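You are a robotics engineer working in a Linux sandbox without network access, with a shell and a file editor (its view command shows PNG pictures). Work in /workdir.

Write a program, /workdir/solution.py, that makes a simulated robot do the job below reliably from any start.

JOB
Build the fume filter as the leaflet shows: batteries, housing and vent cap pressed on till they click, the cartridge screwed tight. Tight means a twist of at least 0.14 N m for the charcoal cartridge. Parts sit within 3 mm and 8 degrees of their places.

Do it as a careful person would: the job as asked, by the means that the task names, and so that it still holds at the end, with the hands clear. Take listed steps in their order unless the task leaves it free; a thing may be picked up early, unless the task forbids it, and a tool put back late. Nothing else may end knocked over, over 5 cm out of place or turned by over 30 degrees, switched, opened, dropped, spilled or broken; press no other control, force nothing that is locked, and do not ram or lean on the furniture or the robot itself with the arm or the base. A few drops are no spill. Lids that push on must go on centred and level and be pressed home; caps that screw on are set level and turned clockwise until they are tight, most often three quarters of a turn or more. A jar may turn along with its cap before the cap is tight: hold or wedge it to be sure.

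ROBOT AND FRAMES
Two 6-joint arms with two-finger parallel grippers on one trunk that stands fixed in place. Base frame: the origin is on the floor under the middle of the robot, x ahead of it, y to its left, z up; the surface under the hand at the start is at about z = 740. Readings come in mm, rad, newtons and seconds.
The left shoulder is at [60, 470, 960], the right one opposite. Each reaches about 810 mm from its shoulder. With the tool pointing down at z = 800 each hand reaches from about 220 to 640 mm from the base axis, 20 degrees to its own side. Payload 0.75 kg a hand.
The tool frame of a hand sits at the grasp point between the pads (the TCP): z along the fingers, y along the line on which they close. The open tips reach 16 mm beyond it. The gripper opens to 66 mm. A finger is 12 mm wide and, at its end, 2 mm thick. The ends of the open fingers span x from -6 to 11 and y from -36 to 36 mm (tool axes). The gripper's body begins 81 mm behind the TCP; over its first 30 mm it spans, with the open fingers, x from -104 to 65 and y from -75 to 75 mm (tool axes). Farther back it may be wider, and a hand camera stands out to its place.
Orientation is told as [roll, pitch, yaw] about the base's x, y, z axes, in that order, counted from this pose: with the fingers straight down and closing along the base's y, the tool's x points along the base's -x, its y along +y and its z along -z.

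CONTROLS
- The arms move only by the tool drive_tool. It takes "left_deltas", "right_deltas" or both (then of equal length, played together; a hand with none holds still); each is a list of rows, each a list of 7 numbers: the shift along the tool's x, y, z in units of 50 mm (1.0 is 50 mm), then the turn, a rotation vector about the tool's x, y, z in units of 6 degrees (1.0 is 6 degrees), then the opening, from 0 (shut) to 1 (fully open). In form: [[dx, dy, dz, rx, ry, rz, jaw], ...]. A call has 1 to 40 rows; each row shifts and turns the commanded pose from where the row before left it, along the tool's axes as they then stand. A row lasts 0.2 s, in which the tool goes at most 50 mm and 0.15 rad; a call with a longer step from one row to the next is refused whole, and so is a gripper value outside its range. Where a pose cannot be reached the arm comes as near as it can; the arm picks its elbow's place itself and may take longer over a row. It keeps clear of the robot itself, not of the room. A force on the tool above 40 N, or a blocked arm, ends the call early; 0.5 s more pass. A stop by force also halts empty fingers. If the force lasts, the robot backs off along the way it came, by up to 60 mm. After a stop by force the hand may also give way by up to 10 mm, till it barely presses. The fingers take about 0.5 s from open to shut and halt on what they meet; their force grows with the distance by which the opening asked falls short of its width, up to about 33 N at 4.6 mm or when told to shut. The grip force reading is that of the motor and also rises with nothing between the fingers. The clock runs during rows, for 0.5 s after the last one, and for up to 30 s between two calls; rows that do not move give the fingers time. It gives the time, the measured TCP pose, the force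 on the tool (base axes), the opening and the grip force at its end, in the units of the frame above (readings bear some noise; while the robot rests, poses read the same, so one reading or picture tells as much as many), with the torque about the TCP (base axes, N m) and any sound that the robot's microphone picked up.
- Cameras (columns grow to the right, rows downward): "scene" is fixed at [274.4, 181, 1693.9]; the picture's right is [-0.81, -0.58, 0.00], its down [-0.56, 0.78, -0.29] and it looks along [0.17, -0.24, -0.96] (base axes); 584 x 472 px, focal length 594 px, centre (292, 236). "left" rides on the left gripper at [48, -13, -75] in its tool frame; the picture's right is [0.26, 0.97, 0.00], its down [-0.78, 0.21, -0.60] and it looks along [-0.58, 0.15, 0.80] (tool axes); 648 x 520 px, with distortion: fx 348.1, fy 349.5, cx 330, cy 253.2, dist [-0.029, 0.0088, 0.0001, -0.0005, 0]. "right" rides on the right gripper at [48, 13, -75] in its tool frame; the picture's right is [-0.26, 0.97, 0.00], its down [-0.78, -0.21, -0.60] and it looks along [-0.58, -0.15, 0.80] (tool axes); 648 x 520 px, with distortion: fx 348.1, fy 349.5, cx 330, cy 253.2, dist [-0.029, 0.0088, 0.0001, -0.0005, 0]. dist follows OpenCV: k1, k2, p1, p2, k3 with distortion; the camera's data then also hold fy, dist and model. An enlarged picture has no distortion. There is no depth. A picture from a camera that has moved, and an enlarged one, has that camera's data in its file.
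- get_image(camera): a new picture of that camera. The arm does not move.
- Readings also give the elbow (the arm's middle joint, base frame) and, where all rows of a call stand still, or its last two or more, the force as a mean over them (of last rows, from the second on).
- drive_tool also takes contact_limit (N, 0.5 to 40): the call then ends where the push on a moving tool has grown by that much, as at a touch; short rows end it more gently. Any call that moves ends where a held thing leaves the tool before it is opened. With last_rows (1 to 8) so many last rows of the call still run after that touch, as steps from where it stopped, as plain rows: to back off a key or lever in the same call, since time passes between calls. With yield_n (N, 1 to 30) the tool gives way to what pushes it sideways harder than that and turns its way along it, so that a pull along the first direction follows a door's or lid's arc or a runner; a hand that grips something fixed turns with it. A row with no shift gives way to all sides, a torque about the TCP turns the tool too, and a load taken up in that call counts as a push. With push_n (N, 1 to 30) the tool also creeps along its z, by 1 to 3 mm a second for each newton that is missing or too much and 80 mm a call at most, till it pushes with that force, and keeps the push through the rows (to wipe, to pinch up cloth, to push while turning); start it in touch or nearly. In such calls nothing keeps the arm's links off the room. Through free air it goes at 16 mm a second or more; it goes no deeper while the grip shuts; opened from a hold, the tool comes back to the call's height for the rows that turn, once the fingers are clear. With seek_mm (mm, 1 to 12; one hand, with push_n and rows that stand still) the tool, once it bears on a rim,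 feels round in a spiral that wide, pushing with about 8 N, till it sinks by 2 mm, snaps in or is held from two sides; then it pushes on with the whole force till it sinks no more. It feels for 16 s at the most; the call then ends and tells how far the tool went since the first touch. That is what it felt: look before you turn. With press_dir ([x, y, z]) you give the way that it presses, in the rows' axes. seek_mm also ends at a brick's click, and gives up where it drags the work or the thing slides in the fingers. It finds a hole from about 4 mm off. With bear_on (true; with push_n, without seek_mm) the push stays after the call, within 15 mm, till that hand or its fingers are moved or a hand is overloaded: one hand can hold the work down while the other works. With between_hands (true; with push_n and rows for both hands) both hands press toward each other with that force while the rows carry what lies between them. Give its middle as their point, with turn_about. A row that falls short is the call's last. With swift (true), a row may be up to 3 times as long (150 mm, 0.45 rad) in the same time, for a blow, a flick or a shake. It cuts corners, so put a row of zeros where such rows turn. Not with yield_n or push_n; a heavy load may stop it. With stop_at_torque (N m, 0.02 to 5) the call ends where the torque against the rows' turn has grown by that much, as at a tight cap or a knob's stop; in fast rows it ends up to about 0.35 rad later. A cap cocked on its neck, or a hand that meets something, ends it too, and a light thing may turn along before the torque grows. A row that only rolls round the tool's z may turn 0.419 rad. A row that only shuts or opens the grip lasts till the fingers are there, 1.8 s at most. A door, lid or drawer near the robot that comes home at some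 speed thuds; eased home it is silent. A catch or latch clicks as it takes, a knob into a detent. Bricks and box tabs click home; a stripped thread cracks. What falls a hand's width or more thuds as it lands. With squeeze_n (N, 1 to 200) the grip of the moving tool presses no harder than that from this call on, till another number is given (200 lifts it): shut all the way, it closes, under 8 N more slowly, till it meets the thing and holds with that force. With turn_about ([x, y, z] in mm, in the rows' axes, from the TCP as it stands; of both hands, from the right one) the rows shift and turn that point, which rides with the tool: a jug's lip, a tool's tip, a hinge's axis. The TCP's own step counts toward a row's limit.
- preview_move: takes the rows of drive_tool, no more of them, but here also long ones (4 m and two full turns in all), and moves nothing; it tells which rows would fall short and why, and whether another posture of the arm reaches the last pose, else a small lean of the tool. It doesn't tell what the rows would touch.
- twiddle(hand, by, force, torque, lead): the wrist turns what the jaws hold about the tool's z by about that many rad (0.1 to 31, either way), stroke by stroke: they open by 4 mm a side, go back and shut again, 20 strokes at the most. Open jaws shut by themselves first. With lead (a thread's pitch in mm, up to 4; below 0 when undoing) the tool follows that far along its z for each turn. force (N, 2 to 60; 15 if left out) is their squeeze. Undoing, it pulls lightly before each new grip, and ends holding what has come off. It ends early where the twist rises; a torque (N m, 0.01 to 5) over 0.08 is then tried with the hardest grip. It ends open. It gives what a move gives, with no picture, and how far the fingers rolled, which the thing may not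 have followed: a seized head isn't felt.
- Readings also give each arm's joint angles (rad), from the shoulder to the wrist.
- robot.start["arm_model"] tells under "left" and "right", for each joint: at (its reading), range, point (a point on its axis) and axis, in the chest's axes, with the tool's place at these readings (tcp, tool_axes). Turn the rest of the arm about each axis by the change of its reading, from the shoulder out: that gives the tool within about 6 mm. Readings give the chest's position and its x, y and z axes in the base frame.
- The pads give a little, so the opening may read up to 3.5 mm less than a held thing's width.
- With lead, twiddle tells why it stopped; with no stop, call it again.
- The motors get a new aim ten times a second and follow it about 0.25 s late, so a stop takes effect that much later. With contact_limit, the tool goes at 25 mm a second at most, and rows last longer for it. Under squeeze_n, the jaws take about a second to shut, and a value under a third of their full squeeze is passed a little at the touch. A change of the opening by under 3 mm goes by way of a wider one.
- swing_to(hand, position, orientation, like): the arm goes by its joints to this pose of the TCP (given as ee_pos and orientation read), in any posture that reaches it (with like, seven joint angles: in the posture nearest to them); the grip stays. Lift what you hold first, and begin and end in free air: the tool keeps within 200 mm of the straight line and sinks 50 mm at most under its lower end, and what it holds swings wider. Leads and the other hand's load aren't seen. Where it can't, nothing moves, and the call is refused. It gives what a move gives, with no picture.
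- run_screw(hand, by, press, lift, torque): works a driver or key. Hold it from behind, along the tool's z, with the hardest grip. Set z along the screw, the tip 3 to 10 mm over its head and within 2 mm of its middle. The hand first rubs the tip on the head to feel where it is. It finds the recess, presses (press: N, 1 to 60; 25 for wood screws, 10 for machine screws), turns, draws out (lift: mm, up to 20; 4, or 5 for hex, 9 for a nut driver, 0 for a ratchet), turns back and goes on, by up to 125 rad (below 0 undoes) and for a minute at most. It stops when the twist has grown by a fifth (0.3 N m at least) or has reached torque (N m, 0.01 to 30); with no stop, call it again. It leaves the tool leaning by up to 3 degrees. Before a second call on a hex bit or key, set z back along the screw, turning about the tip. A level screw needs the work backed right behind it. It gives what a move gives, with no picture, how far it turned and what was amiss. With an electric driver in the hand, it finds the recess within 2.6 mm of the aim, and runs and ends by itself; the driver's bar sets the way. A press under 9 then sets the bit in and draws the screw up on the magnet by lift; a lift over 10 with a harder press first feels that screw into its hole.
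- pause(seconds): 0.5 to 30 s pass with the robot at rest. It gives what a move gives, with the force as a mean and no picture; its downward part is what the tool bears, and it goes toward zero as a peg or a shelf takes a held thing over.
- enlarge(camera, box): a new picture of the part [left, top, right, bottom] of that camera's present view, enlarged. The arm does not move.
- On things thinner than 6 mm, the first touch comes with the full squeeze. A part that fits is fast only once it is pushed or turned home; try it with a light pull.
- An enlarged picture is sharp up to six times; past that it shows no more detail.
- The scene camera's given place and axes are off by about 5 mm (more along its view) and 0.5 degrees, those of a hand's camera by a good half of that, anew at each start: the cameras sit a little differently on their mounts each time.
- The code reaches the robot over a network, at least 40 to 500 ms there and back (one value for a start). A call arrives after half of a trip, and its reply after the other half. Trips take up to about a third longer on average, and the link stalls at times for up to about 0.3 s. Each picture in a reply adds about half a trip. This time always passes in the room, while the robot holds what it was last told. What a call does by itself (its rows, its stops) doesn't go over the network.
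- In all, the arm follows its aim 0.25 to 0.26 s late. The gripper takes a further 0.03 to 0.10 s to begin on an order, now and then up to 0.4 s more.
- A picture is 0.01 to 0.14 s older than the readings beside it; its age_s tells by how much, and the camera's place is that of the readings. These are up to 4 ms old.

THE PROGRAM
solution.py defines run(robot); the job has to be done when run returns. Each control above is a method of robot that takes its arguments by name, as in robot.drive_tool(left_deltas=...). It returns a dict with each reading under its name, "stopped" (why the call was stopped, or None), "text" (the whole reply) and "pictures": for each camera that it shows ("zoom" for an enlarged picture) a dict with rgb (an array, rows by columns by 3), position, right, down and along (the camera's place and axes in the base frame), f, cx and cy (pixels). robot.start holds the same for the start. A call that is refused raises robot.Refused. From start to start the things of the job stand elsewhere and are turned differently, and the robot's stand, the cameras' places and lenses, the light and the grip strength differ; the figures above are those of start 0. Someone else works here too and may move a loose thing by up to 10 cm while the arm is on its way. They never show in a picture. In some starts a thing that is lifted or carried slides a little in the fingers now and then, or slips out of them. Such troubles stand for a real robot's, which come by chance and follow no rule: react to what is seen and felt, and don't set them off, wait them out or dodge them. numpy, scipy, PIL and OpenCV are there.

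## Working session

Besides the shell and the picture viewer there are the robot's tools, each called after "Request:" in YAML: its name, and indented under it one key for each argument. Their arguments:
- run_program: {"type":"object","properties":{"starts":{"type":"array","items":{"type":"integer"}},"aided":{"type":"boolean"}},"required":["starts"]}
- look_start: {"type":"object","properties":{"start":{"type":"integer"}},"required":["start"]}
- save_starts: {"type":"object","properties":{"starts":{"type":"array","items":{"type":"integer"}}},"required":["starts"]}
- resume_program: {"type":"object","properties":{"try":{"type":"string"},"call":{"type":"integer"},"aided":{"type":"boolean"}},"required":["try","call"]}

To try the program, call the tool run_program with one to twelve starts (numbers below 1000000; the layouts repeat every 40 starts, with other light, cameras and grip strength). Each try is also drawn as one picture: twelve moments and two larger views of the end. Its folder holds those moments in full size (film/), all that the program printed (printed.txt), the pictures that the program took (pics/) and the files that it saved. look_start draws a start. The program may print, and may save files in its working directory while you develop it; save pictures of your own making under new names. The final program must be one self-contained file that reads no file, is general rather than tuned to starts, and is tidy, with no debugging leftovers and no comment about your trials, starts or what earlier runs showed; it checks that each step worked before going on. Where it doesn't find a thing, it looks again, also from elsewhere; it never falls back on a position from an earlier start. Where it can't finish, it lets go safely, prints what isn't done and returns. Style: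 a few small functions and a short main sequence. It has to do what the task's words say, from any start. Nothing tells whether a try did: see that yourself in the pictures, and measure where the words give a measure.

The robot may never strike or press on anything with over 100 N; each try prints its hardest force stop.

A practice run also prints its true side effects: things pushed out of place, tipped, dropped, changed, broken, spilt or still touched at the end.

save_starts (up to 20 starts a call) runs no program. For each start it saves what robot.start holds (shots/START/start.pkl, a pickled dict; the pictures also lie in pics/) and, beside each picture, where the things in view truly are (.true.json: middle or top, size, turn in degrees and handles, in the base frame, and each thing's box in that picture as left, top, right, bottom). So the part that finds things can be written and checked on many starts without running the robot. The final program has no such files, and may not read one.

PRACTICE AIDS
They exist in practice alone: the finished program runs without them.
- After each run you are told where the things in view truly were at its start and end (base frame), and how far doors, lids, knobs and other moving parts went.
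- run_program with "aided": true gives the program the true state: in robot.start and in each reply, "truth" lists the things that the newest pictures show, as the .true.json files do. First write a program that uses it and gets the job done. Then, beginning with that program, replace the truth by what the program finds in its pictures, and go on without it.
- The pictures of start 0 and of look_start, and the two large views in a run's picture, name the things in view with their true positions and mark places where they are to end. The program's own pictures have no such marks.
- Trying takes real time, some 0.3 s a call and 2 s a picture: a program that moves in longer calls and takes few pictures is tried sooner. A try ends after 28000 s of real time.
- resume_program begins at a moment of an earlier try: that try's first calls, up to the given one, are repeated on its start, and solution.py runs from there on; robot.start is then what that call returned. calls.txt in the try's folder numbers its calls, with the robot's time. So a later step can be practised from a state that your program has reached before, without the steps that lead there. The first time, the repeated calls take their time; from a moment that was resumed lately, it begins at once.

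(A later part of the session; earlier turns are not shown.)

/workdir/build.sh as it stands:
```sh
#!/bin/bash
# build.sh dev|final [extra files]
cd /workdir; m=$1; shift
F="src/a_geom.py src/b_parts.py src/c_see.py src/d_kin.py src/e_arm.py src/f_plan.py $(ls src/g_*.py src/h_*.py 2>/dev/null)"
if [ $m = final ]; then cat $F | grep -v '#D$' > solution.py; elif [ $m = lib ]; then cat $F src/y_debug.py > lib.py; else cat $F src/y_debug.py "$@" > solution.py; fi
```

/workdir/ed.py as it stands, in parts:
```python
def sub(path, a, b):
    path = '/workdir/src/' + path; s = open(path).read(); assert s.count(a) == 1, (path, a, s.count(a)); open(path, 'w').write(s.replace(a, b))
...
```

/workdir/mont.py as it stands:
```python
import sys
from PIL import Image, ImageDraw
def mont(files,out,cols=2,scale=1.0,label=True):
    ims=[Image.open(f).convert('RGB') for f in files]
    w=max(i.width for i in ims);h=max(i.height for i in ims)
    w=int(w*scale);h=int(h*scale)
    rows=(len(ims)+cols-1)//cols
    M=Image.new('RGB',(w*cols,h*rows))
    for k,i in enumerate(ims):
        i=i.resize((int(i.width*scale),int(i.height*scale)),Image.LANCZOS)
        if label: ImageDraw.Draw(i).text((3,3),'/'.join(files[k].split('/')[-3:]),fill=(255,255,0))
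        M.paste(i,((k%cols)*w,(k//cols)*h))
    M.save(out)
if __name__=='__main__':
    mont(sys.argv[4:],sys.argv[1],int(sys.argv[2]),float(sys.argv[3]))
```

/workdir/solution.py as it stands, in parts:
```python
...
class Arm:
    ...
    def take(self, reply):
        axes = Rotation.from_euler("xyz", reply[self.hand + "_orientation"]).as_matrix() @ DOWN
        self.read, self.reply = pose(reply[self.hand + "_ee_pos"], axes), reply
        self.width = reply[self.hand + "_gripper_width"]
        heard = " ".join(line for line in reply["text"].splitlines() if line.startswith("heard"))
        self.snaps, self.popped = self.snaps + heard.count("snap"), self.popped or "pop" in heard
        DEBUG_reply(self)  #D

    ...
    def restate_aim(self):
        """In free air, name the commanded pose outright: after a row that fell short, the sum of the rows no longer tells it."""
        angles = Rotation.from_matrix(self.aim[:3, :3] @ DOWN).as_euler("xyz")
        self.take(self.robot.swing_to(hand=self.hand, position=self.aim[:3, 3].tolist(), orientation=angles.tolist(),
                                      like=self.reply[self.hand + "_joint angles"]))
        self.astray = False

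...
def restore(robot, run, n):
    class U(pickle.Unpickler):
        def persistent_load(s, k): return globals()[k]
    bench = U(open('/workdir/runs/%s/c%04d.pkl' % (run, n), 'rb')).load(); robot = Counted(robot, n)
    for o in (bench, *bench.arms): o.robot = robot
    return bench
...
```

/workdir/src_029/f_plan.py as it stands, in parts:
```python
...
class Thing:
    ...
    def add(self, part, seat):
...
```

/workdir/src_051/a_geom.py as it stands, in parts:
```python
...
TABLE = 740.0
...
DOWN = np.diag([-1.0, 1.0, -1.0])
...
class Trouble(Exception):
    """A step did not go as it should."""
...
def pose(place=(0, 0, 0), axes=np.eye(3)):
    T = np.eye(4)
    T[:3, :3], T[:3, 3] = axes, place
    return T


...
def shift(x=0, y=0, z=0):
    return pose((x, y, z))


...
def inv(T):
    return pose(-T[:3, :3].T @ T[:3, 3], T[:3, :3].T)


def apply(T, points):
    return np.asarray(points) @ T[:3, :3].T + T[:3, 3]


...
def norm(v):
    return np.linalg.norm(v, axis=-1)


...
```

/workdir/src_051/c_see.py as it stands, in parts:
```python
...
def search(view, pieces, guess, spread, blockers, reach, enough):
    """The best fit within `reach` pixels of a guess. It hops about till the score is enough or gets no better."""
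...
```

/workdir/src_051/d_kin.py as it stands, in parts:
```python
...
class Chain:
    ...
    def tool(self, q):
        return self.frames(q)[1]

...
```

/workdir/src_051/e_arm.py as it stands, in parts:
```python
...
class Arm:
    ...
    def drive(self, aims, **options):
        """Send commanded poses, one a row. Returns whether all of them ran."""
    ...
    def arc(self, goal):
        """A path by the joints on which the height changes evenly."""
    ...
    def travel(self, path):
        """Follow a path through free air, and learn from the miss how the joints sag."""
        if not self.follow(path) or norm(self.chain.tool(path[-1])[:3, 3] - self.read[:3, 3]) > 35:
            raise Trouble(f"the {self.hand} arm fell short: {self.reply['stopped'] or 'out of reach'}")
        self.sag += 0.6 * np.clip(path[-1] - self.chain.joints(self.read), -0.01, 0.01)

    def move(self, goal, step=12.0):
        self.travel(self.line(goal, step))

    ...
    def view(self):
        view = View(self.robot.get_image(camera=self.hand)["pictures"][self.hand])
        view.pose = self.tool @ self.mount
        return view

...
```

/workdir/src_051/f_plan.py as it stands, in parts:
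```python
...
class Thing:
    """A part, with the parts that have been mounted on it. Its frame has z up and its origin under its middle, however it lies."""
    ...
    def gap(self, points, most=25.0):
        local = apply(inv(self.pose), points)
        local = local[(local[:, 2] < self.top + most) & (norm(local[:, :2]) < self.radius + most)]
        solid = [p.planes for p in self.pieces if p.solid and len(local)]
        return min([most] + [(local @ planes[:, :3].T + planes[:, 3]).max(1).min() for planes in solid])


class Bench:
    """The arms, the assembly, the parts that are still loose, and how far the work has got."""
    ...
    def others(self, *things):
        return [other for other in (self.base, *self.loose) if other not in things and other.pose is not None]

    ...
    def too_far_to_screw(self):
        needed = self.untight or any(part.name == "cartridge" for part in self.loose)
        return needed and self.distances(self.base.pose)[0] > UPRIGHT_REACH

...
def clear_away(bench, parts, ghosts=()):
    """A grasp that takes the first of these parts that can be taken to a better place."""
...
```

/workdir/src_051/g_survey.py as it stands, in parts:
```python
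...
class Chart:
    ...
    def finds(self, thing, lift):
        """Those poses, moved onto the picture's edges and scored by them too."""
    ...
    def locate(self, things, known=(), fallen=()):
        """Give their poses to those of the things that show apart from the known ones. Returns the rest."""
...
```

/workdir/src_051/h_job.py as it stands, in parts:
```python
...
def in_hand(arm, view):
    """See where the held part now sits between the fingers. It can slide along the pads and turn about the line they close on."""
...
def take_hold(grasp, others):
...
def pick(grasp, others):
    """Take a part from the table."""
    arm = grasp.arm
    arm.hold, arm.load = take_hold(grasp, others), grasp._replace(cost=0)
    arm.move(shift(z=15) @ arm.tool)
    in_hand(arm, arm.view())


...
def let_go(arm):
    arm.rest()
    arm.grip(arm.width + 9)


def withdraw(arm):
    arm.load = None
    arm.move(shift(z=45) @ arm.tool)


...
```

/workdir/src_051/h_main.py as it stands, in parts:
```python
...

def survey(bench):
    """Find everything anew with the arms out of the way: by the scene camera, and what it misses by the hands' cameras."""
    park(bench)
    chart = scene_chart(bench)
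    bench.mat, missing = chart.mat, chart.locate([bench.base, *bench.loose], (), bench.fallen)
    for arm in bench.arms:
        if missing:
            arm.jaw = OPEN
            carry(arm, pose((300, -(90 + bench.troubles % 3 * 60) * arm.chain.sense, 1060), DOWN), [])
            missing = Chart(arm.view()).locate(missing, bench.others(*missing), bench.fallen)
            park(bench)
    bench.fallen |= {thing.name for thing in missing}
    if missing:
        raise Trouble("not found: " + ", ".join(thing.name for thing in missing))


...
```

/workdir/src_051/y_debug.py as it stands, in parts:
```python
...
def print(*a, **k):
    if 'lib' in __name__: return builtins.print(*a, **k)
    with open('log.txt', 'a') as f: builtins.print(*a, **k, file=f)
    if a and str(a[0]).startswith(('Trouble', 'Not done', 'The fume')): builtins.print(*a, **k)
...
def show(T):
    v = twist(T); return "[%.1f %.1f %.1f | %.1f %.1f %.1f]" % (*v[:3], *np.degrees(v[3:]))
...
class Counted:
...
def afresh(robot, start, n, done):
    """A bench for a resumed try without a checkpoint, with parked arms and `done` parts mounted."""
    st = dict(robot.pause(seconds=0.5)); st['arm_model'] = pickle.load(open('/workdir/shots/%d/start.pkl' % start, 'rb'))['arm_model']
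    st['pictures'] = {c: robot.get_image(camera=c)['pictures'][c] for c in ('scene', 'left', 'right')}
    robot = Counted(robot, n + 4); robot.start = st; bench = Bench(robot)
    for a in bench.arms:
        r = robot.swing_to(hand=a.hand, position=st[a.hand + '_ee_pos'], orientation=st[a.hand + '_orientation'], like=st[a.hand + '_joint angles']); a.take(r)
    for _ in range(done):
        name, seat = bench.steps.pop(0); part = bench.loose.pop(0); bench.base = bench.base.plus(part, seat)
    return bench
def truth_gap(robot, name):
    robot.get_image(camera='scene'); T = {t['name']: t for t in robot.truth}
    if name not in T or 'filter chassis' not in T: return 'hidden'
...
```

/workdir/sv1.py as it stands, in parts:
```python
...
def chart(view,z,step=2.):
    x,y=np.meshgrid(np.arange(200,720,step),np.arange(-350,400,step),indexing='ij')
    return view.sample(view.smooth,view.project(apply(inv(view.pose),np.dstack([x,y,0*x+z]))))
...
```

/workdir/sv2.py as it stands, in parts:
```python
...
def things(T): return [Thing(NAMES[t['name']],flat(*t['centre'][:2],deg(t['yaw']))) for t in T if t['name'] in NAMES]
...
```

```bash
cd /workdir; python mont.py m.png 2 0.7 runs/051_start99/z134.jpg runs/051_start99/z165.jpg runs/051_start99/d057_held_housing.jpg runs/051_start99/d058_held_housing.jpg runs/051_start99/d059_see_chassis.jpg; sed -n 150,166p runs/051_start99/calls.txt | cut -c1-300; cat src/e_arm.py
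```

```text
150 258.7 s get_image
151 261.4 s drive_tool
152 263.6 s drive_tool
153 263.7 s get_image
154 266.4 s drive_tool
155 271.8 s drive_tool
156 273.2 s drive_tool
157 273.2 s get_image
158 276.4 s drive_tool
159 278.8 s drive_tool
160 281.1 s drive_tool
161 282.5 s drive_tool
162 283.9 s drive_tool
163 285.9 s drive_tool
164 291.3 s drive_tool
165 291.4 s enlarge
166 296.8 s drive_tool


# ---------------------------------------------------------------- moving an arm

STICTION = np.array([2.6, 21.0, 7.5, 3.0, 3.0, 2.0]) * 1e-3
SAG = np.array([0.0, -11.0, 2.0, 0.0, -1.0, 0.0]) * 1e-3
STIFFNESS = np.array([300.0, 310.0, 310.0, 120.0, 120.0, 120.0]) * 1e3
ROW_UNITS = np.r_[[50.0] * 3, [deg(6)] * 3]
OPEN, WRIST = 66.0, 2.8


class Slack(NamedTuple):
    """What has to be added to the readings of a tool's place and axes."""
    place: np.ndarray
    axes: np.ndarray


class Arm:
    """One arm. Its methods speak of where the tool truly is, as its camera last measured against the readings."""

    def __init__(self, robot, hand):
        self.robot, self.hand = robot, hand
        shoulder = np.add(robot.start["arm_model"][hand]["point"][1], robot.start["chest position"])
        self.chain = Chain(shoulder, -1 if hand == "left" else 1)
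        self.slack, self.sag, self.astray = Slack(np.zeros(3), np.eye(3)), SAG.copy(), False
        self.jaw, self.snaps, self.popped = OPEN, 0, False
        self.load, self.hold = None, None  # the grasp with which it took a part, and that part's pose in the tool as last seen
        self.take(robot.start)
        self.aim, self.led = self.read, self.chain.joints(self.read)
        self.lens = View(robot.start["pictures"][hand])
        self.calibrate(self.lens)
        self.home = self.out_of_sight(robot.start["pictures"]["scene"]["position"])

    def out_of_sight(self, eye):
        """A resting pose in which the arm hides nothing of the bench from a camera."""
        rays = np.array([np.linspace((x, y, TABLE), eye, 30) for x in np.linspace(*BENCH[0], 5) for y in np.linspace(*BENCH[1], 8)])

        def room(T):
            frames = self.chain.frames(self.chain.joints(T))[0]
            limb = np.vstack([np.linspace(frames[2][0], frames[4][0], 6), np.linspace(frames[4][0], T[:3, 3], 4)])
            return min(norm(rays[:, :, None] - limb).min(), 110)

        return max((flat(*self.chain.shoulder[:2], -self.chain.sense * deg(a), 950) @ pose((210, 0, 0), DOWN)
                    for a in (0, 30, 60, 90)), key=room)

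    def take(self, reply):
        axes = Rotation.from_euler("xyz", reply[self.hand + "_orientation"]).as_matrix() @ DOWN
        self.read, self.reply = pose(reply[self.hand + "_ee_pos"], axes), reply
        self.width = reply[self.hand + "_gripper_width"]
        heard = " ".join(line for line in reply["text"].splitlines() if line.startswith("heard"))
        self.snaps, self.popped = self.snaps + heard.count("snap"), self.popped or "pop" in heard
        DEBUG_reply(self)  #D

    @property
    def tool(self):
        return pose(self.read[:3, 3] + self.slack.place, self.slack.axes @ self.read[:3, :3])

    def fix(self, tool):
        self.slack = Slack(tool[:3, 3] - self.read[:3, 3], tool[:3, :3] @ self.read[:3, :3].T)

    def joints(self, tool):
        return self.chain.joints(pose(tool[:3, 3] - self.slack.place, self.slack.axes.T @ tool[:3, :3]))

    def drive(self, aims, **options):
        """Send commanded poses, one a row. Returns whether all of them ran."""
        for first in range(0, len(aims), 40):
            part = [self.aim] + aims[first:first + 40]
            rows = [[*map(float, twist(inv(a) @ b) / ROW_UNITS), self.jaw / OPEN] for a, b in zip(part, part[1:])]
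            self.take(self.robot.drive_tool(**{self.hand + "_deltas": rows}, **options))
            self.aim = self.read if self.reply["stopped"] else part[-1]
            self.astray |= "out of reach" in self.reply["text"]
            if self.reply["stopped"]:
                return False
        return True

    def restate_aim(self):
        """In free air, name the commanded pose outright: after a row that fell short, the sum of the rows no longer tells it."""
        angles = Rotation.from_matrix(self.aim[:3, :3] @ DOWN).as_euler("xyz")
        self.take(self.robot.swing_to(hand=self.hand, position=self.aim[:3, 3].tolist(), orientation=angles.tolist(),
                                      like=self.reply[self.hand + "_joint angles"]))
        self.astray = False

    def command(self, angles, **options):
        """Command these joint angles one after the other, in as many rows as that takes."""
        poses = [self.aim]
        for q in angles:
            start, end = poses[-1], self.chain.tool(np.clip(q, LOW, HIGH))
            count = int(np.max(norm(twist(inv(start) @ end).reshape(2, 3)) / (48, 0.145))) + 1
            poses += [between(start, end, (k + 1) / count) for k in range(count)]
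        return self.drive(poses[1:], **options)

    def follow(self, path, relax=True):
        """Run through joint angles, each led by its joint's friction, and ease off at the end."""
        path = np.array([self.chain.joints(self.read), *path])
        aims = list(path[1:] + self.sag + STICTION * np.tanh(np.diff(path, axis=0) / 1e-3))
        self.led = aims[-1]
        return self.command(aims + [self.led] * 2 + [path[-1] + self.sag] * relax)

    def pushing(self, force):
        """The angles to command so that the tool pushes straight down with this force, where the last path ended."""
        return self.led - force * self.chain.jacobian(self.chain.joints(self.read))[2] / STIFFNESS

    def press(self, most):
        """Push down harder and harder, from where the last path ended, till a latch snaps. Returns whether one did."""
        snaps = self.snaps
        for force in np.arange(3, most + 1, 3):
            if not self.command([self.pushing(force)] * 2) or self.snaps > snaps:
                break
        print("    pressed", force, self.reply[self.hand + "_contact_force"])  #D
        return self.snaps > snaps

    def line(self, goal, step=12.0):
        start = self.tool
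        count = int(np.max(norm(twist(inv(start) @ goal).reshape(2, 3)) / (step, 0.1))) + 1
        return [self.joints(between(start, goal, (k + 1) / count)) for k in range(count)]

    def arc(self, goal):
        """A path by the joints on which the height changes evenly."""
        a, b = self.chain.joints(self.read), self.joints(goal)
        count = int(max(norm(goal[:3, 3] - self.tool[:3, 3]) / 32, norm(b - a) / 0.14)) + 2
        path = []
        for share in 0.5 - 0.5 * np.cos(np.linspace(0, np.pi, count + 3)[1:]):
            T = self.chain.tool(a + share * (b - a))
            T[2, 3] = max(T[2, 3], self.read[2, 3] + share * (goal[2, 3] - self.tool[2, 3]))
            path.append(self.chain.joints(T))
        return path

    def travel(self, path):
        """Follow a path through free air, and learn from the miss how the joints sag."""
        if not self.follow(path) or norm(self.chain.tool(path[-1])[:3, 3] - self.read[:3, 3]) > 35:
            raise Trouble(f"the {self.hand} arm fell short: {self.reply['stopped'] or 'out of reach'}")
        self.sag += 0.6 * np.clip(path[-1] - self.chain.joints(self.read), -0.01, 0.01)

    def move(self, goal, step=12.0):
        self.travel(self.line(goal, step))

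    def rest(self):
        self.follow([self.chain.joints(self.read)])

    def grip(self, opening, squeeze=200):
        self.jaw = float(np.clip(opening, 0, OPEN))
        self.drive([self.aim] * (3 if opening else 9), squeeze_n=squeeze)

    def view(self):
        view = View(self.robot.get_image(camera=self.hand)["pictures"][self.hand])
        view.pose = self.tool @ self.mount
        return view

    def fingers(self):
        return finger_shape(self.width), inv(self.mount), 1.5

    def calibrate(self, view):
        """Find how the camera sits on its mount, from the fingers in its picture."""
        T = given = inv(view.pose) @ self.read
        for steps, reaches in (((-3, 3), (30, 20, 12)), ((0, -2.5, 2.5), ())):
            starts = [T @ shift(*step) for step in itertools.product(steps, repeat=3)]
            T, score = best_fit(view, finger_shape(self.width), starts, given, [2.5] * 3 + [0.004] * 3, reaches=reaches + (8, 5, 3, 2, 2))
        print("calibrated", self.hand, "%.2f" % score, show(inv(given) @ T))  #D
        self.mount = inv(T)
```

View /workdir/m.png

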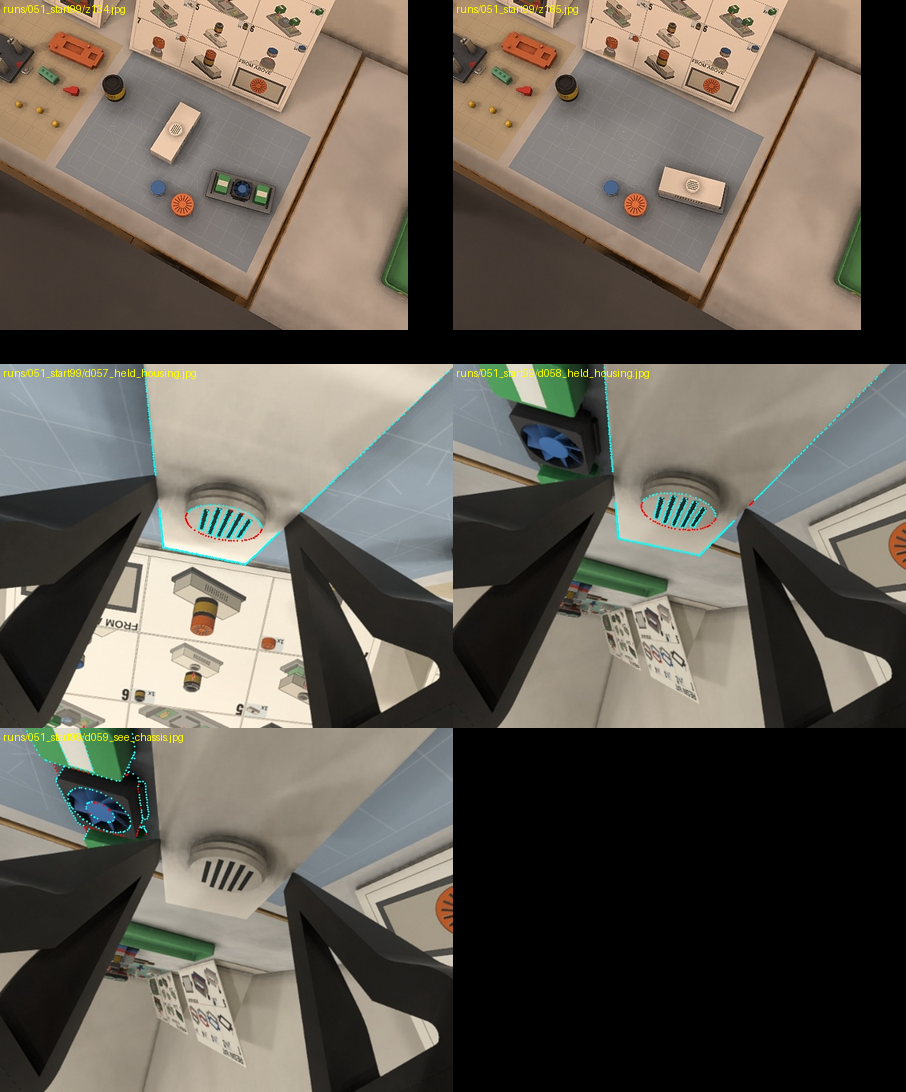

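```bash
cd /workdir; python - <<'E'
import glob,re
import numpy as np
for f in sorted(glob.glob('runs/0[345][0-9]_*/log.txt')):
    out=[]
    for l in open(f):
        m=re.search(r'held (\w+(?: \w+)?) ([\d.]+) change \[([^\]]+)\]',l)
        if m:
            v=np.array([float(x) for x in m.group(3).replace('|','').split()])
            if np.linalg.norm(v[:3])>5 or np.linalg.norm(v[3:])>8: out.append('%s%s(%.0f,%.0f,%.0f|%.0f)'%(m.group(1)[:4],m.group(2),v[0],v[1],v[2],np.linalg.norm(v[3:])))
        if 'left the tool' in l and '>>' in l: out.append('SLIP')
        if 'not in the hand' in l: out.append('NOTIN')
        if 'slid too far' in l: out.append('TOOFAR')
        if l.startswith('PLAN') and out and not out[-1].startswith('/'): out.append('/'+l.split()[1][:4])
    if out: print(f.split('/')[1],' '.join(out))
E
```

```text
030_start11 NOTIN SLIP
030_start14 fan0.81(1,0,-6|3) /batt SLIP
030_start6 NOTIN /fan NOTIN /fan NOTIN /hous NOTIN /hous NOTIN /hous NOTIN /hous NOTIN /hous NOTIN /hous NOTIN /hous NOTIN /hous NOTIN /hous NOTIN /hous
030_start8 batt0.95(-1,0,-12|0) /hous
036_start15 NOTIN /cart NOTIN /cart NOTIN /cart NOTIN /cart NOTIN /cart NOTIN /cart NOTIN
038_start0 cart0.97(8,-0,-0|0) /dust
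038_start7 batt0.97(4,-0,-1|8) /batt cart0.42(7,0,0|0) /dust
039_start0 vent0.61(-0,-0,0|8) /vent
040_start11 NOTIN fan0.77(-2,-0,-6|6) /fan
040_start14 SLIP /batt hous0.82(0,-0,-6|4) /cart
041_start46 fan0.79(-1,-0,-3|9) /fan
041_start47 hous0.43(-2,6,-5|9) /hous
041_start50 fan0.70(4,-0,4|24) fan0.76(5,-0,3|24) /chas
041_start52 fan0.86(1,0,-6|5) /fan
044_start50 fan0.70(4,-0,3|24) /chas
044_start54 SLIP /batt
044_start55 SLIP /batt fan0.85(1,-0,-6|2) /batt batt0.89(20,0,2|18) /batt
044_start56 batt0.97(-0,0,-10|1) /chas
045_start82 SLIP /hous
045_start85 SLIP /cart SLIP
048_start85 SLIP /cart
051_start97 hous0.65(0,0,-6|2) /cart
051_start98 SLIP /batt SLIP /batt
051_start99 batt0.84(0,0,-13|0) /hous SLIP /hous hous0.90(0,0,-15|0) hous0.85(-0,-0,-5|1) SLIP
```

```bash
cd /workdir; python mont.py m.png 2 0.7 runs/051_start99/d048_see_housing.jpg runs/051_start99/d049_held_housing.jpg; grep -n -B12 -A6 "missed the chassis" runs/051_start130/log.txt | cut -c1-200
```

```text
30-      found fan (0, 0.0) 1.39 [387.4 -97.2 740.0 | 0.0 0.0 3.6] 4
31-PLAN chassis 7.1L32/47(0.9,1.7) SLIDES[512,6>407,66] False 25
32-  #6      sight chassis 0.70 moved [-0.9 -2.0 0.0 | 0.0 0.0 0.0] slack [1.2 3.1 0.7 | -0.2 3.4 0.8]
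33-  #7      sight chassis 0.76 moved [0.1 0.2 0.0 | 0.0 0.0 0.0] slack [1.2 3.1 0.4 | -0.1 3.5 0.9]
34-    reach chassis 18 [0.2 0.4 -0.5 | -0.2 -0.2 0.3]
35-  #8      sight chassis 0.76 moved [0.2 0.2 0.0 | 0.0 0.0 0.0] slack [1.2 3.1 0.1 | -0.2 3.4 0.9]
36-    reach chassis 6 [2.0 -0.2 -2.0 | -0.0 -0.2 -0.1]
37-  #9      sight chassis 0.79 moved [-0.1 -0.1 0.0 | 0.0 0.0 0.0] slack [1.2 3.1 0.5 | -0.2 3.5 0.8]
38-    reach chassis 6 [-1.6 1.4 3.8 | 0.3 0.2 -0.2]
39-  #10      sight chassis 0.75 moved [0.2 0.2 0.0 | 0.0 0.0 0.0] slack [1.2 3.1 0.3 | -0.2 3.5 0.9]
40-    reach chassis 6 [0.3 0.4 -0.1 | 0.2 0.1 -0.2]
41-    gripped 0.1 24.9
42:Trouble: the fingers missed the chassis
43-TRUTH 45 chas 513,3,0 y-176; fan 388,-99,0 y3; dust 462,146,0 y-171; batt 626,-241,0 y-68; batt 480,-107,0 y134; hous 583,199,0 y42; cart 301,-51,0 y81; vent 559,-101,0 y-62;
44-      found chassis (0, 0.0) 1.44 [514.7 6.3 740.0 | 0.0 0.0 3.0] 3
45-      found dust filter (0, 0.0) 1.61 [463.3 150.7 740.0 | 0.0 0.0 -1.2] 0
46-      found battery (0, 0.0) 1.55 [626.4 -240.6 740.0 | 0.0 0.0 112.0] 0
47-      found battery (0, 0.0) 1.50 [479.8 -104.4 740.0 | 0.0 0.0 134.2] 0
48-      found housing (0, 0.0) 1.47 [586.7 204.9 740.0 | 0.0 0.0 41.4] 0
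```

View /workdir/m.png

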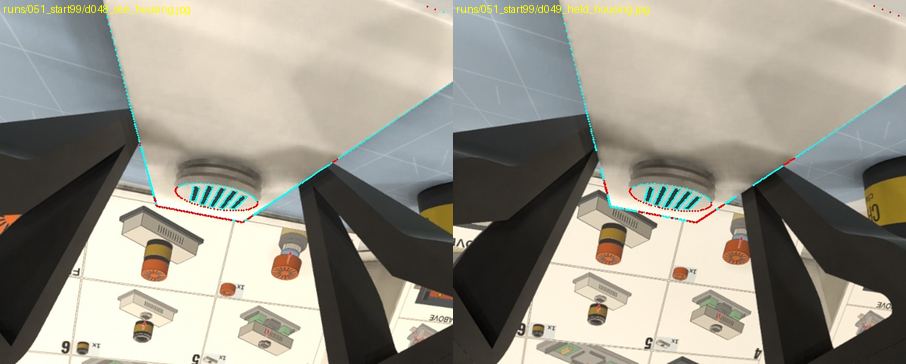

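```bash
cd /workdir; python - <<'E'
from ed import *
sub(J,'''    """Take a part from the table."""
    arm = grasp.arm
    arm.hold, arm.load = take_hold(grasp, others), grasp._replace(cost=0)
    arm.move(shift(z=15) @ arm.tool)
    in_hand(arm, arm.view())
''','''    """Take a part from the table. One that slides far down in the fingers is put back."""
    arm = grasp.arm
    arm.hold, arm.load = take_hold(grasp, others), grasp._replace(cost=0)
    arm.move(shift(z=15) @ arm.tool)
    in_hand(arm, arm.view())
    slid = -(inv(grasp.hold) @ arm.hold)[2, 3]
    if slid > 9:
        arm.move(shift(z=min(slid - 15, 0)) @ arm.tool)
        let_go(arm)
        withdraw(arm)
        raise Trouble(f"the {grasp.thing.name} slid down in the fingers")
''')
sub(F,'''    base = bench.base
    if bench.too_far_to_screw():
        yield slide_near''','''    base = bench.base
    yield clear_away(bench, [part for part in bench.loose if part.kind.hides and part.pose[2, 3] > TABLE])
    if bench.too_far_to_screw():
        yield slide_near''')
sub(M,'''def survey(bench):
''','''def heap(bench, chart):
    """A dropped housing that has come to lie on other things, and those things. They keep their places on the map."""
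    for part in bench.loose:
        if part.name == "housing" and part.name in bench.fallen:
            score, at = max(chart.finds(part, 18), key=lambda find: find[0], default=(0, np.eye(4)))
            under = [other for other in bench.others(part) if Thing(part.name, at).gap(apply(other.pose, other.rim) + (0, 0, 28)) < -3]
            if score > 0.85 and under:
                print("      heap", "%.2f" % score, show(at), [other.name for other in under])  #D
                part.pose = at
                return [part, *under]
    return []


def survey(bench):
''')
sub(M,'''    bench.mat, missing = chart.mat, chart.locate([bench.base, *bench.loose], (), bench.fallen)
''','''    bench.mat, heaped = chart.mat, heap(bench, chart)
    missing = chart.locate([thing for thing in (bench.base, *bench.loose) if thing not in heaped], (), bench.fallen)
''')
E
cat x4.py; cat src/y_debug.py; sed -n 158,166p runs/051_start99/calls.txt
```

```text
_run = run
def run(robot):
    global Bench
    b = restore(robot, *FROM); B = Bench; Bench = lambda r: b
    _run(robot)


import pickle, time
np.set_printoptions(precision=1, suppress=True, linewidth=200)
KNOWN = ("clock", "left_", "right_", "chest", "left joints", "right joints", "stops so far")
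LOG = []
import builtins, os
def print(*a, **k):
    if 'lib' in __name__: return builtins.print(*a, **k)
    with open('log.txt', 'a') as f: builtins.print(*a, **k, file=f)
    if a and str(a[0]).startswith(('Trouble', 'Not done', 'The fume')): builtins.print(*a, **k)
def DEBUG_reply(arm):
    extra = [l for l in arm.reply["text"].split("\n") if not l.startswith(KNOWN)]
    if extra and arm.reply["clock"] > 0: print("      >>", arm.reply["clock"], arm.hand, extra)
def DEBUG_draw(view, items, name):
    im = view.rgb.astype("u1")
    for pieces, T, blockers in items:
        o = Outline(view, pieces, T, blockers)
        if len(o.points) == 0: continue
        off, q = match(view, o, 2)
        for p, f, w in zip(o.pixels, off, q):
            cv2.circle(im, tuple(int(x) for x in np.rint(p)), 1, (0, 255, 255) if w > 0 and abs(f) < 1.3 else (255, 0, 0), -1)
    LOG.append(name)
    print("  #%d" % len(LOG), end="")
    pickle.dump((dict(rgb=cv2.imencode(".jpg", view.rgb.astype("u1"), [1, 98])[1], focal=view.focal, centre=view.centre, bend=view.bend, pose=view.pose),
                 [([(p.points, p.tint, p.solid) for p in pieces], T, [([(p.points, p.tint, p.solid) for p in b], U, m) for b, U, m in bl]) for pieces, T, bl in items]), open("e%03d.pkl" % len(LOG), "wb"))
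    cv2.imwrite("d%03d_%s.jpg" % (len(LOG), name.replace(" ", "_")), im[..., ::-1])
def show(T):
    v = twist(T); return "[%.1f %.1f %.1f | %.1f %.1f %.1f]" % (*v[:3], *np.degrees(v[3:]))
def desc(g):
    if g.arm is None: return 'NONE'
    lean=np.degrees(np.arcsin(g.hold[0,2]));q=[g.arm.joints(T@inv(g.hold))[2] for T in (g.start,g.end)]
    return '%.1f%s%d/%d(%.1f,%.1f)'%(g.cost,g.arm.hand[0].upper(),round(-lean),g.grip.width,*q)+' RIGHTS' * g.rights + ' SLIDES' * g.slides + ('' if g.mounts else '[%d,%d>%d,%d]'%(*g.start[:2,3],*g.end[:2,3]))
NAMES={'filter chassis':'chassis','filter fan':'fan','battery pack':'battery','filter housing':'housing','charcoal cartridge':'cartridge','dust filter':'dust filter','vent cap':'vent cap'}
class Counted:
    def __init__(s, robot, n=0): s.r, s.n, s.start, s.Refused = robot, n, robot.start, robot.Refused
    def __getattr__(s, k):
        f = getattr(s.r, k)
        def g(**kw):
            s.n += 1; r = f(**kw)
            if k in ('get_image', 'enlarge') and 'heard' in r['text']: print('      >>PIC', s.n, r['text'])
            if r.get('truth'): s.truth = r['truth']
            if k == 'enlarge':
                s.tell(); cv2.imwrite('z%03d.jpg' % s.n, r['pictures']['zoom']['rgb'][..., ::-1])
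            return r
        return g
    truth = ()
    def tell(s):
        T = [t for t in s.truth if t['name'] in NAMES]
        if T: print('TRUTH', s.n, *['%s %d,%d,%d y%d%s;' % (NAMES[t['name']][:4], *t['centre'][:2], t['foot_top_z'][0] - 740, t['yaw'], ' TILT%d' % t['tilt'] if t['tilt'] else '') for t in T])
def checkpoint(bench):
    robot = bench.robot
    try: checkpoint_(bench)
    except Exception as e: print('checkpoint failed', e)
    for o in (bench, *bench.arms): o.robot = robot
def checkpoint_(bench):
    robot = bench.robot
    for o in (bench, *bench.arms): o.robot = None
    class P(pickle.Pickler):
        def persistent_id(s, o): return o.__name__ if isinstance(o, type) and o.__name__ in ('Bench','Arm','Chain','Thing','Piece','View','Grip','Kind','Grasp','Slack','Posture') else None
    with open('c%04d.pkl' % robot.n, 'wb') as f:
        d = copy.copy(bench); d.arms = [copy.copy(a) for a in bench.arms]
        for a in d.arms: a.reply = {k: v for k, v in a.reply.items() if k != 'pictures'}; a.lens = small(a.lens)
        d.scene = small(d.scene); P(f).dump(d)
    for o in (bench, *bench.arms): o.robot = robot
def small(v):
    v = copy.copy(v); v.rgb = v.smooth = None; return v
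def restore(robot, run, n):
    class U(pickle.Unpickler):
        def persistent_load(s, k): return globals()[k]
    bench = U(open('/workdir/runs/%s/c%04d.pkl' % (run, n), 'rb')).load(); robot = Counted(robot, n)
    for o in (bench, *bench.arms): o.robot = robot
    return bench
def afresh(robot, start, n, done):
    """A bench for a resumed try without a checkpoint, with parked arms and `done` parts mounted."""
    st = dict(robot.pause(seconds=0.5)); st['arm_model'] = pickle.load(open('/workdir/shots/%d/start.pkl' % start, 'rb'))['arm_model']
    st['pictures'] = {c: robot.get_image(camera=c)['pictures'][c] for c in ('scene', 'left', 'right')}
    robot = Counted(robot, n + 4); robot.start = st; bench = Bench(robot)
    for a in bench.arms:
        r = robot.swing_to(hand=a.hand, position=st[a.hand + '_ee_pos'], orientation=st[a.hand + '_orientation'], like=st[a.hand + '_joint angles']); a.take(r)
    for _ in range(done):
        name, seat = bench.steps.pop(0); part = bench.loose.pop(0); bench.base = bench.base.plus(part, seat)
    return bench
def truth_gap(robot, name):
    robot.get_image(camera='scene'); T = {t['name']: t for t in robot.truth}
    if name not in T or 'filter chassis' not in T: return 'hidden'
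    c, t = T['filter chassis'], T[name]; d = apply(spin(-deg(c['yaw'])), np.subtract(t['centre'], c['centre']))
    return 'true %s yaw %d/%d tilt %d foot %d' % (d, c['yaw'], t['yaw'], t['tilt'], t['foot_top_z'][0] - 740)

def DEBUG_load(path):
    d, items = pickle.load(open(path, "rb")); A = d["pose"]
    v = View(dict(rgb=cv2.imdecode(d["rgb"], 1), f=d["focal"][0], fy=d["focal"][1], cx=d["centre"][0], cy=d["centre"][1], dist=d["bend"], position=A[:3, 3], right=A[:3, 0], down=A[:3, 1], along=A[:3, 2]))
    P, T, bl = items[0]
    return v, [Piece(*p) for p in P], T, [([Piece(*p) for p in b], U, m) for b, U, m in bl]
158 276.4 s drive_tool
159 278.8 s drive_tool
160 281.1 s drive_tool
161 282.5 s drive_tool
162 283.9 s drive_tool
163 285.9 s drive_tool
164 291.3 s drive_tool
165 291.4 s enlarge
166 296.8 s drive_tool
```

```bash
cd /workdir; cat > x5.py <<'E'

_run = run
def run(robot):
    global Bench
    b = restore(robot, '051_start99', 134); Bench = lambda r: b
    b.fallen.add('housing')
    for a in b.arms:
        a.take(robot.pause(seconds=0.5)); a.aim = a.read; a.jaw = a.width; a.restate_aim()
    _run(robot)
E
./build.sh dev x5.py; python -c "import ast;ast.parse(open('solution.py').read())"
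```

```text
(no output)
```

Request:
resume_program:
  try: "051_start99"
  call: 164
  aided: true

```text
start 99: the program ran to its end; ended at 748 s after 269 calls; force stops 0; side effects: none; picture: runs/052_start99/film.png
truly, at the start (base frame, mm): filter chassis middle [435.0, -7.0, 750.0], turned -78.0 degrees; filter fan middle [289.0, 238.0, 750.0], turned -22.0 degrees; dust filter middle [318.0, 90.0, 750.0], turned 173.0 degrees; battery pack middle [412.0, 223.0, 751.0], turned -37.0 degrees; battery pack middle [557.0, -140.0, 751.0], turned -111.0 degrees; filter housing middle [468.0, 150.0, 760.0], turned -177.0 degrees; charcoal cartridge middle [481.0, 307.0, 768.0], turned -18.0 degrees; vent cap middle [309.0, 22.0, 752.0], turned -29.0 degrees; pouring gate middle [430.0, 403.0, 749.0], turned -70.0 degrees; locating cone middle [338.0, 387.0, 748.0], turned 90.0 degrees; locating cone middle [350.0, 441.0, 748.0], turned 90.0 degrees; printed tram middle [438.0, 475.0, 751.0], turned -98.0 degrees; parting bed middle [533.0, 455.0, 751.0], turned -87.0 degrees; filter leaflet middle [713.0, 136.0, 873.0], turned -87.0 degrees; locating cone middle [338.0, 495.0, 748.0], turned 90.0 degrees
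truly, at the end (base frame, mm): filter chassis middle [403.0, -79.0, 750.0], turned -78.0 degrees; filter housing middle [403.0, -79.0, 771.0], turned 102.0 degrees; charcoal cartridge middle [403.0, -79.0, 812.0], turned -87.0 degrees; vent cap middle [403.0, -79.0, 846.0], turned -78.0 degrees; locating cone middle [338.0, 495.0, 748.0], turned 90.0 degrees; locating cone middle [350.0, 441.0, 748.0], turned 90.0 degrees; locating cone middle [338.0, 387.0, 748.0], turned 90.0 degrees; printed tram middle [438.0, 475.0, 751.0], turned -98.0 degrees; pouring gate middle [430.0, 403.0, 749.0], turned -70.0 degrees; scrap tray middle [496.0, -505.0, 753.0], turned 0.0 degrees; thumb nut middle [436.0, -715.0, 794.0], turned -90.0 degrees; parting bed middle [533.0, 455.0, 751.0], turned -87.0 degrees; vat wall middle [436.0, -805.0, 780.0], turned -90.0 degrees; seal frame middle [436.0, -805.0, 762.0], turned -90.0 degrees; new film middle [436.0, -805.0, 753.0], turned -90.0 degrees; vat foot middle [436.0, -805.0, 765.0], turned -90.0 degrees
The fume filter is built.
```

```bash
cd /workdir; head -70 runs/052_start99/log.txt | cut -c1-200
```

```text
TRUTH 137 chas 403,-79,0 y-78; fan 404,-79,11 y12; dust 318,90,0 y173; batt 394,-35,11 y-77; batt 413,-123,11 y-77; hous 402,-71,11 y103; cart 481,307,0 y-18; vent 309,22,0 y-29;
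      heap 1.56 [401.8 -60.2 758.0 | 0.0 0.0 102.7] ['chassis']
      found dust filter (0, 0.0) 1.61 [319.8 101.3 740.0 | 0.0 0.0 -1.0] 0
      found vent cap (0, 0.0) 1.49 [310.7 33.1 740.0 | 0.0 0.0 -6.2] 0
      found cartridge (0, 0.0) 1.23 [484.5 319.2 740.0 | 0.0 0.0 0.3] 0
PLAN housing 9.1L24/56(1.0,1.9)[401,-60>415,150] False 137
  #1      perched housing 0.94 [403.1 -61.5 750.5 | -0.3 0.1 102.1]
  #2      perched housing 0.86 [403.4 -61.7 750.6 | -0.3 -0.1 102.2]
    reach housing 37 [-5.2 -3.2 -17.2 | -0.7 1.6 -0.2]
  #3      perched housing 0.86 [403.6 -61.7 750.4 | -0.3 -0.1 102.2]
    reach housing 37 [-3.0 -1.5 -14.4 | -0.4 0.8 0.2]
  #4      perched housing 0.88 [403.7 -61.7 750.5 | -0.3 -0.1 102.2]
    reach housing 37 [-3.2 -2.6 -10.9 | -0.6 1.0 -0.2]
  #5      perched housing 0.88 [403.5 -61.0 750.3 | -0.2 -0.2 102.2]
    reach housing 37 [-0.3 0.5 -3.8 | 0.2 0.4 0.0]
  #6      perched housing 0.80 [403.6 -61.5 750.3 | -0.3 -0.3 102.3]
    reach housing 0 [-1.2 -1.1 -3.3 | -0.2 0.3 0.2]
  #7      perched housing 0.80 [404.0 -61.3 750.5 | -0.4 -0.2 102.2]
    reach housing 0 [0.6 -0.9 -0.1 | -0.2 0.0 -0.3]
    gripped 54.7 33.0
  #8      held housing 0.78 change [0.2 0.1 0.1 | 0.1 -0.0 0.3] width 54.7
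  #9      held housing 0.88 change [0.3 0.0 -0.0 | -0.0 -0.0 0.0] width 54.7
    set down [1.5 0.5 -1.3 | 0.1 -0.4 -0.1] [-6.1, 5.2, 8.7]
TRUTH 166 chas 403,-79,0 y-78; fan 403,-79,11 y12; dust 318,90,0 y173; batt 393,-35,11 y-77; batt 413,-123,11 y-77 TILT2; hous 413,138,0 y120; cart 481,307,0 y-18; vent 309,22,0 y-29;
      found chassis (0, 0.0) 1.30 [404.6 -68.2 740.0 | 0.0 0.0 -77.7] 1
      found dust filter (0, 0.0) 1.58 [319.8 101.6 740.0 | 0.0 0.0 -0.5] 0
      found housing (0, 0.0) 1.49 [415.8 149.5 740.0 | 0.0 0.0 119.6] 1
      found vent cap (0, 0.0) 1.47 [310.7 33.1 740.0 | 0.0 0.0 -6.1] 0
      found cartridge (0, 0.0) 1.28 [484.5 319.1 740.0 | 0.0 0.0 0.6] 0
PLAN housing 3.1L24/56(1.9,0.9) True 166
  #10      sight chassis 0.70 moved [0.2 -0.3 0.0 | 0.0 0.0 0.0] slack [0.7 9.7 -4.9 | 1.0 -1.3 -0.8]
  #11      sight chassis 0.69 moved [0.2 0.2 0.0 | 0.0 0.0 0.0] slack [0.7 9.7 -4.4 | 1.2 -1.2 -1.0]
  #12      sight chassis 0.68 moved [-0.0 -0.0 0.0 | 0.0 0.0 0.0] slack [0.7 9.7 -5.1 | 1.3 -1.2 -1.0]
  #13      sight housing 0.97 moved [-0.2 0.1 0.0 | 0.0 0.0 0.0] slack [0.6 10.1 -3.2 | 1.4 -0.5 -1.6]
  #14      sight housing 0.91 moved [0.4 -0.1 0.0 | 0.0 0.0 0.0] slack [0.6 10.1 -3.2 | 1.2 -0.5 -1.7]
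    reach housing 37 [0.7 0.5 -0.5 | -0.3 -0.1 -0.1]
  #15      sight housing 0.91 moved [-0.6 -0.7 0.0 | 0.0 0.0 0.0] slack [0.6 10.1 -3.4 | 1.0 -0.4 -1.8]
    reach housing 0 [-0.8 -1.4 -0.1 | -0.4 0.1 -0.2]
    gripped 55.1 32.5
  #16      held housing 0.83 change [-0.6 0.0 -0.4 | 0.1 0.4 0.4] width 55.1
  #17      held housing 0.74 change [-0.6 -0.0 -0.0 | -0.1 -0.1 0.0] width 55.1
  #18      sight chassis 0.82 moved [-0.2 -0.0 0.0 | 0.0 0.0 0.0] slack [0.8 9.4 -4.6 | 1.3 -1.0 -1.0]
    check [-0.5 0.3 -0.8 | 0.2 -0.0 0.0]
  #19      held housing 0.76 change [-0.2 0.0 0.0 | 0.1 0.1 -0.1] width 55.1
    line_up [-0.2 -0.1 17.4 | -0.1 -0.1 -0.3]
  #20      held housing 0.78 change [-0.0 0.0 -0.0 | 0.0 -0.0 0.0] width 55.1
    DOWN housing [0.3 0.2 1.2 | -0.1 -0.1 -0.2] [-2.9, 4.1, 4.0]
      >> 386.4 left ['heard: snap']
    pressed 3 [-5.2, 6.4, 8.4]
TRUTH 199 chas 403,-79,0 y-78; fan 403,-79,11 y12; dust 318,90,0 y173; batt 393,-35,11 y-77; batt 413,-123,11 y-77 TILT2; hous 403,-79,11 y102; cart 481,307,0 y-18; vent 309,22,0 y-29;
      found chassis (0, 0.0) 1.22 [404.7 -68.2 740.0 | 0.0 0.0 102.1] 0
      found dust filter (0, 0.0) 1.62 [319.8 101.3 740.0 | 0.0 0.0 -1.0] 0
      found vent cap (0, 0.0) 1.50 [310.7 33.1 740.0 | 0.0 0.0 -6.2] 0
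      found cartridge (0, 0.0) 1.24 [484.5 319.2 740.0 | 0.0 0.0 0.2] 0
PLAN cartridge 3.7L16/50(1.9,1.1)[484,319>290,-75] False 199
  #21      sight cartridge 0.69 moved [-1.2 -0.7 0.0 | 0.0 0.0 -0.8] slack [2.5 10.7 -1.9 | 1.7 -0.3 -1.0]
  #22      sight cartridge 0.74 moved [0.6 0.4 0.0 | 0.0 0.0 -0.0] slack [2.5 10.7 -1.7 | 1.5 -0.0 -1.0]
    reach cartridge 38 [-1.8 -1.0 0.9 | -0.3 0.2 0.2]
  #23      sight cartridge 0.71 moved [-0.4 -0.2 0.0 | 0.0 0.0 0.0] slack [2.5 10.7 -1.5 | 1.5 -0.1 -1.0]
    reach cartridge 38 [1.7 1.0 1.2 | 0.1 -0.3 0.0]
  #24      sight cartridge 0.79 moved [0.5 0.6 0.0 | 0.0 0.0 -0.1] slack [2.5 10.7 -1.4 | 1.4 -0.0 -1.0]
    reach cartridge 0 [-0.8 -0.9 -0.2 | -0.3 -0.1 0.3]
    gripped 48.4 33.4
  #25      held cartridge 0.72 change [0.5 0.1 0.1 | 0.1 -0.2 -0.4] width 48.4
  #26      held cartridge 0.73 change [-0.0 0.0 -0.0 | 0.0 0.0 0.2] width 48.4
    set down [1.3 0.7 1.8 | 0.1 -0.3 -0.1] [-4.6, 10.1, 8.6]
TRUTH 222 chas 403,-79,0 y-78; fan 403,-79,11 y12; dust 318,90,0 y173; batt 393,-35,11 y-77; batt 413,-123,11 y-77 TILT2; hous 403,-79,11 y102; cart 289,-87,0 y-62; vent 309,22,0 y-29;
      found chassis (0, 0.0) 1.23 [404.7 -68.2 740.0 | 0.0 0.0 102.1] 0
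      found dust filter (0, 0.0) 1.62 [319.8 101.4 740.0 | 0.0 0.0 -0.8] 0
      found vent cap (0, 0.0) 1.50 [310.7 33.1 740.0 | 0.0 0.0 -6.2] 0
```

```bash
cd /workdir; cat > x5.py <<'E'

def run(robot):
    robot = Counted(robot)
    b = Bench(robot)
    a = b.arms[0]
    P = pose((380, 150, 900), DOWN)
    def miss(tag):
        for z in (30, 0):
            s = a.sag.copy(); a.move(shift(z=z) @ P); a.sag = s
        builtins.print(tag, a.read[:3, 3] - P[:3, 3], 'aim', a.aim[:3, 3] - P[:3, 3])
    a.travel(a.arc(P)); miss('before'); miss('before')
    a.restate_aim(); builtins.print(a.reply['text']); builtins.print(a.read[:3, 3] - P[:3, 3]); miss('after')
    a.restate_aim(); builtins.print(a.read[:3, 3] - P[:3, 3]); miss('after2')
    a.aim = a.read; a.restate_aim(); builtins.print(a.read[:3, 3] - P[:3, 3]); miss('after3')
E
./build.sh dev x5.py
```

```text
(no output)
```

Request:
run_program:
  starts: [99]
  aided: true

```text
start 99: the program ran to its end; ended at 24 s after 14 calls; force stops 0; side effects: none; picture: runs/053_start99/film.png
truly, at the start (base frame, mm): filter chassis middle [435.0, -7.0, 750.0], turned -78.0 degrees; filter fan middle [289.0, 238.0, 750.0], turned -22.0 degrees; dust filter middle [318.0, 90.0, 750.0], turned 173.0 degrees; battery pack middle [412.0, 223.0, 751.0], turned -37.0 degrees; battery pack middle [557.0, -140.0, 751.0], turned -111.0 degrees; filter housing middle [468.0, 150.0, 760.0], turned -177.0 degrees; charcoal cartridge middle [481.0, 307.0, 768.0], turned -18.0 degrees; vent cap middle [309.0, 22.0, 752.0], turned -29.0 degrees; pouring gate middle [430.0, 403.0, 749.0], turned -70.0 degrees; locating cone middle [338.0, 387.0, 748.0], turned 90.0 degrees; locating cone middle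 [350.0, 441.0, 748.0], turned 90.0 degrees; printed tram middle [438.0, 475.0, 751.0], turned -98.0 degrees; parting bed middle [533.0, 455.0, 751.0], turned -87.0 degrees; filter leaflet middle [713.0, 136.0, 873.0], turned -87.0 degrees; locating cone middle [338.0, 495.0, 748.0], turned 90.0 degrees
truly, at the end (base frame, mm): filter chassis middle [435.0, -7.0, 750.0], turned -78.0 degrees; filter fan middle [289.0, 238.0, 750.0], turned -22.0 degrees; dust filter middle [318.0, 90.0, 750.0], turned 173.0 degrees; battery pack middle [412.0, 223.0, 751.0], turned -37.0 degrees; battery pack middle [557.0, -140.0, 751.0], turned -111.0 degrees; filter housing middle [468.0, 150.0, 760.0], turned -177.0 degrees; charcoal cartridge middle [481.0, 307.0, 768.0], turned -18.0 degrees; vent cap middle [309.0, 22.0, 752.0], turned -29.0 degrees; locating cone middle [338.0, 387.0, 748.0], turned 90.0 degrees; pouring gate middle [430.0, 403.0, 749.0], turned -70.0 degrees; locating cone middle [350.0, 441.0, 748.0], turned 90.0 degrees; filter leaflet middle [713.0, 136.0, 873.0], turned -87.0 degrees; printed tram middle [438.0, 475.0, 751.0], turned -98.0 degrees; parting bed middle [533.0, 455.0, 751.0], turned -87.0 degrees; locating cone middle [338.0, 495.0, 748.0], turned 90.0 degrees
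before [-0.4  0.5  1.4] aim [-0.3 -0.9  4.8]
before [-0.2 -0.1  0. ] aim [-0.3 -0.9  4.8]
clock: 11.6
left_ee_pos: [379.5, 149.7, 899.9]
left_orientation: [-0.002, -0.002, 0.003]
left_contact_force: [-1.7, 1.1, 1.0]
left_wrist_torque: [-0.15, -0.21, -0.01]
left_gripper_width: 66.0
left_grasp_force: 0.1
left_joint angles: [0.787, 0.408, 0.0, 1.546, 0.0, 1.185, 0.789]
left_elbow: [180.8, 347.1, 1215.5]
right_ee_pos: [337.1, -107.2, 957.1]
right_orientation: [-0.011, 0.007, 0.002]
right_contact_force: [-0.6, -0.1, -0.6]
right_wrist_torque: [0.01, -0.04, 0.0]
right_gripper_width: 65.8
right_grasp_force: 0.0
right_joint angles: [0.918, 0.375, 0.0, 1.4, 0.0, 1.381, 0.916]
right_elbow: [161.7, -339.8, 1216.7]
chest position: [-0.1, 0.1, 959.9]
chest axes: [[1.0, 0.0, 0.0], [0.0, 1.0, 0.0], [0.0, 0.0, 1.0]]
[-0.5 -0.3 -0.1]
after [-3.1  1.3 -6.9] aim [-0.3 -0.9  4.8]
[-3.1  1.3 -6.9]
after2 [-2.1  1.8 -8.3] aim [-0.3 -0.9  4.8]
[ -2.5   1.8 -10.2]
after3 [-2.6  1.7 -7.5] aim [-0.3 -0.9  4.8]
```

```bash
cd /workdir; cat > x5.py <<'E'

def run(robot):
    b = restore(robot, '051_start99', 134); robot = b.robot
    a = b.arms[0]
    builtins.print('sag', a.sag * 1e3, 'aim', a.aim[:3, 3], 'read', a.read[:3, 3])
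    a.take(robot.pause(seconds=0.5)); builtins.print('read', a.read[:3, 3], a.reply['left_joint angles'])
    a.aim = a.read; a.jaw = a.width; a.restate_aim(); builtins.print('read', a.read[:3, 3], a.reply['left_joint angles'])
    a.drive([a.aim] * 3); builtins.print('read', a.read[:3, 3], a.reply['left_joint angles'])
    P = pose((380, 150, 900), DOWN)
    def miss(tag):
        for z in (30, 0):
            s = a.sag.copy(); a.move(shift(z=z) @ P); a.sag = s
        builtins.print(tag, a.tool[:3, 3] - P[:3, 3], 'aim', a.aim[:3, 3] - P[:3, 3], a.sag * 1e3)
    s = a.sag.copy(); a.travel(a.arc(P)); a.sag = s; miss('before')
    a.restate_aim(); miss('after')
E
./build.sh dev x5.py
```

```text
(no output)
```

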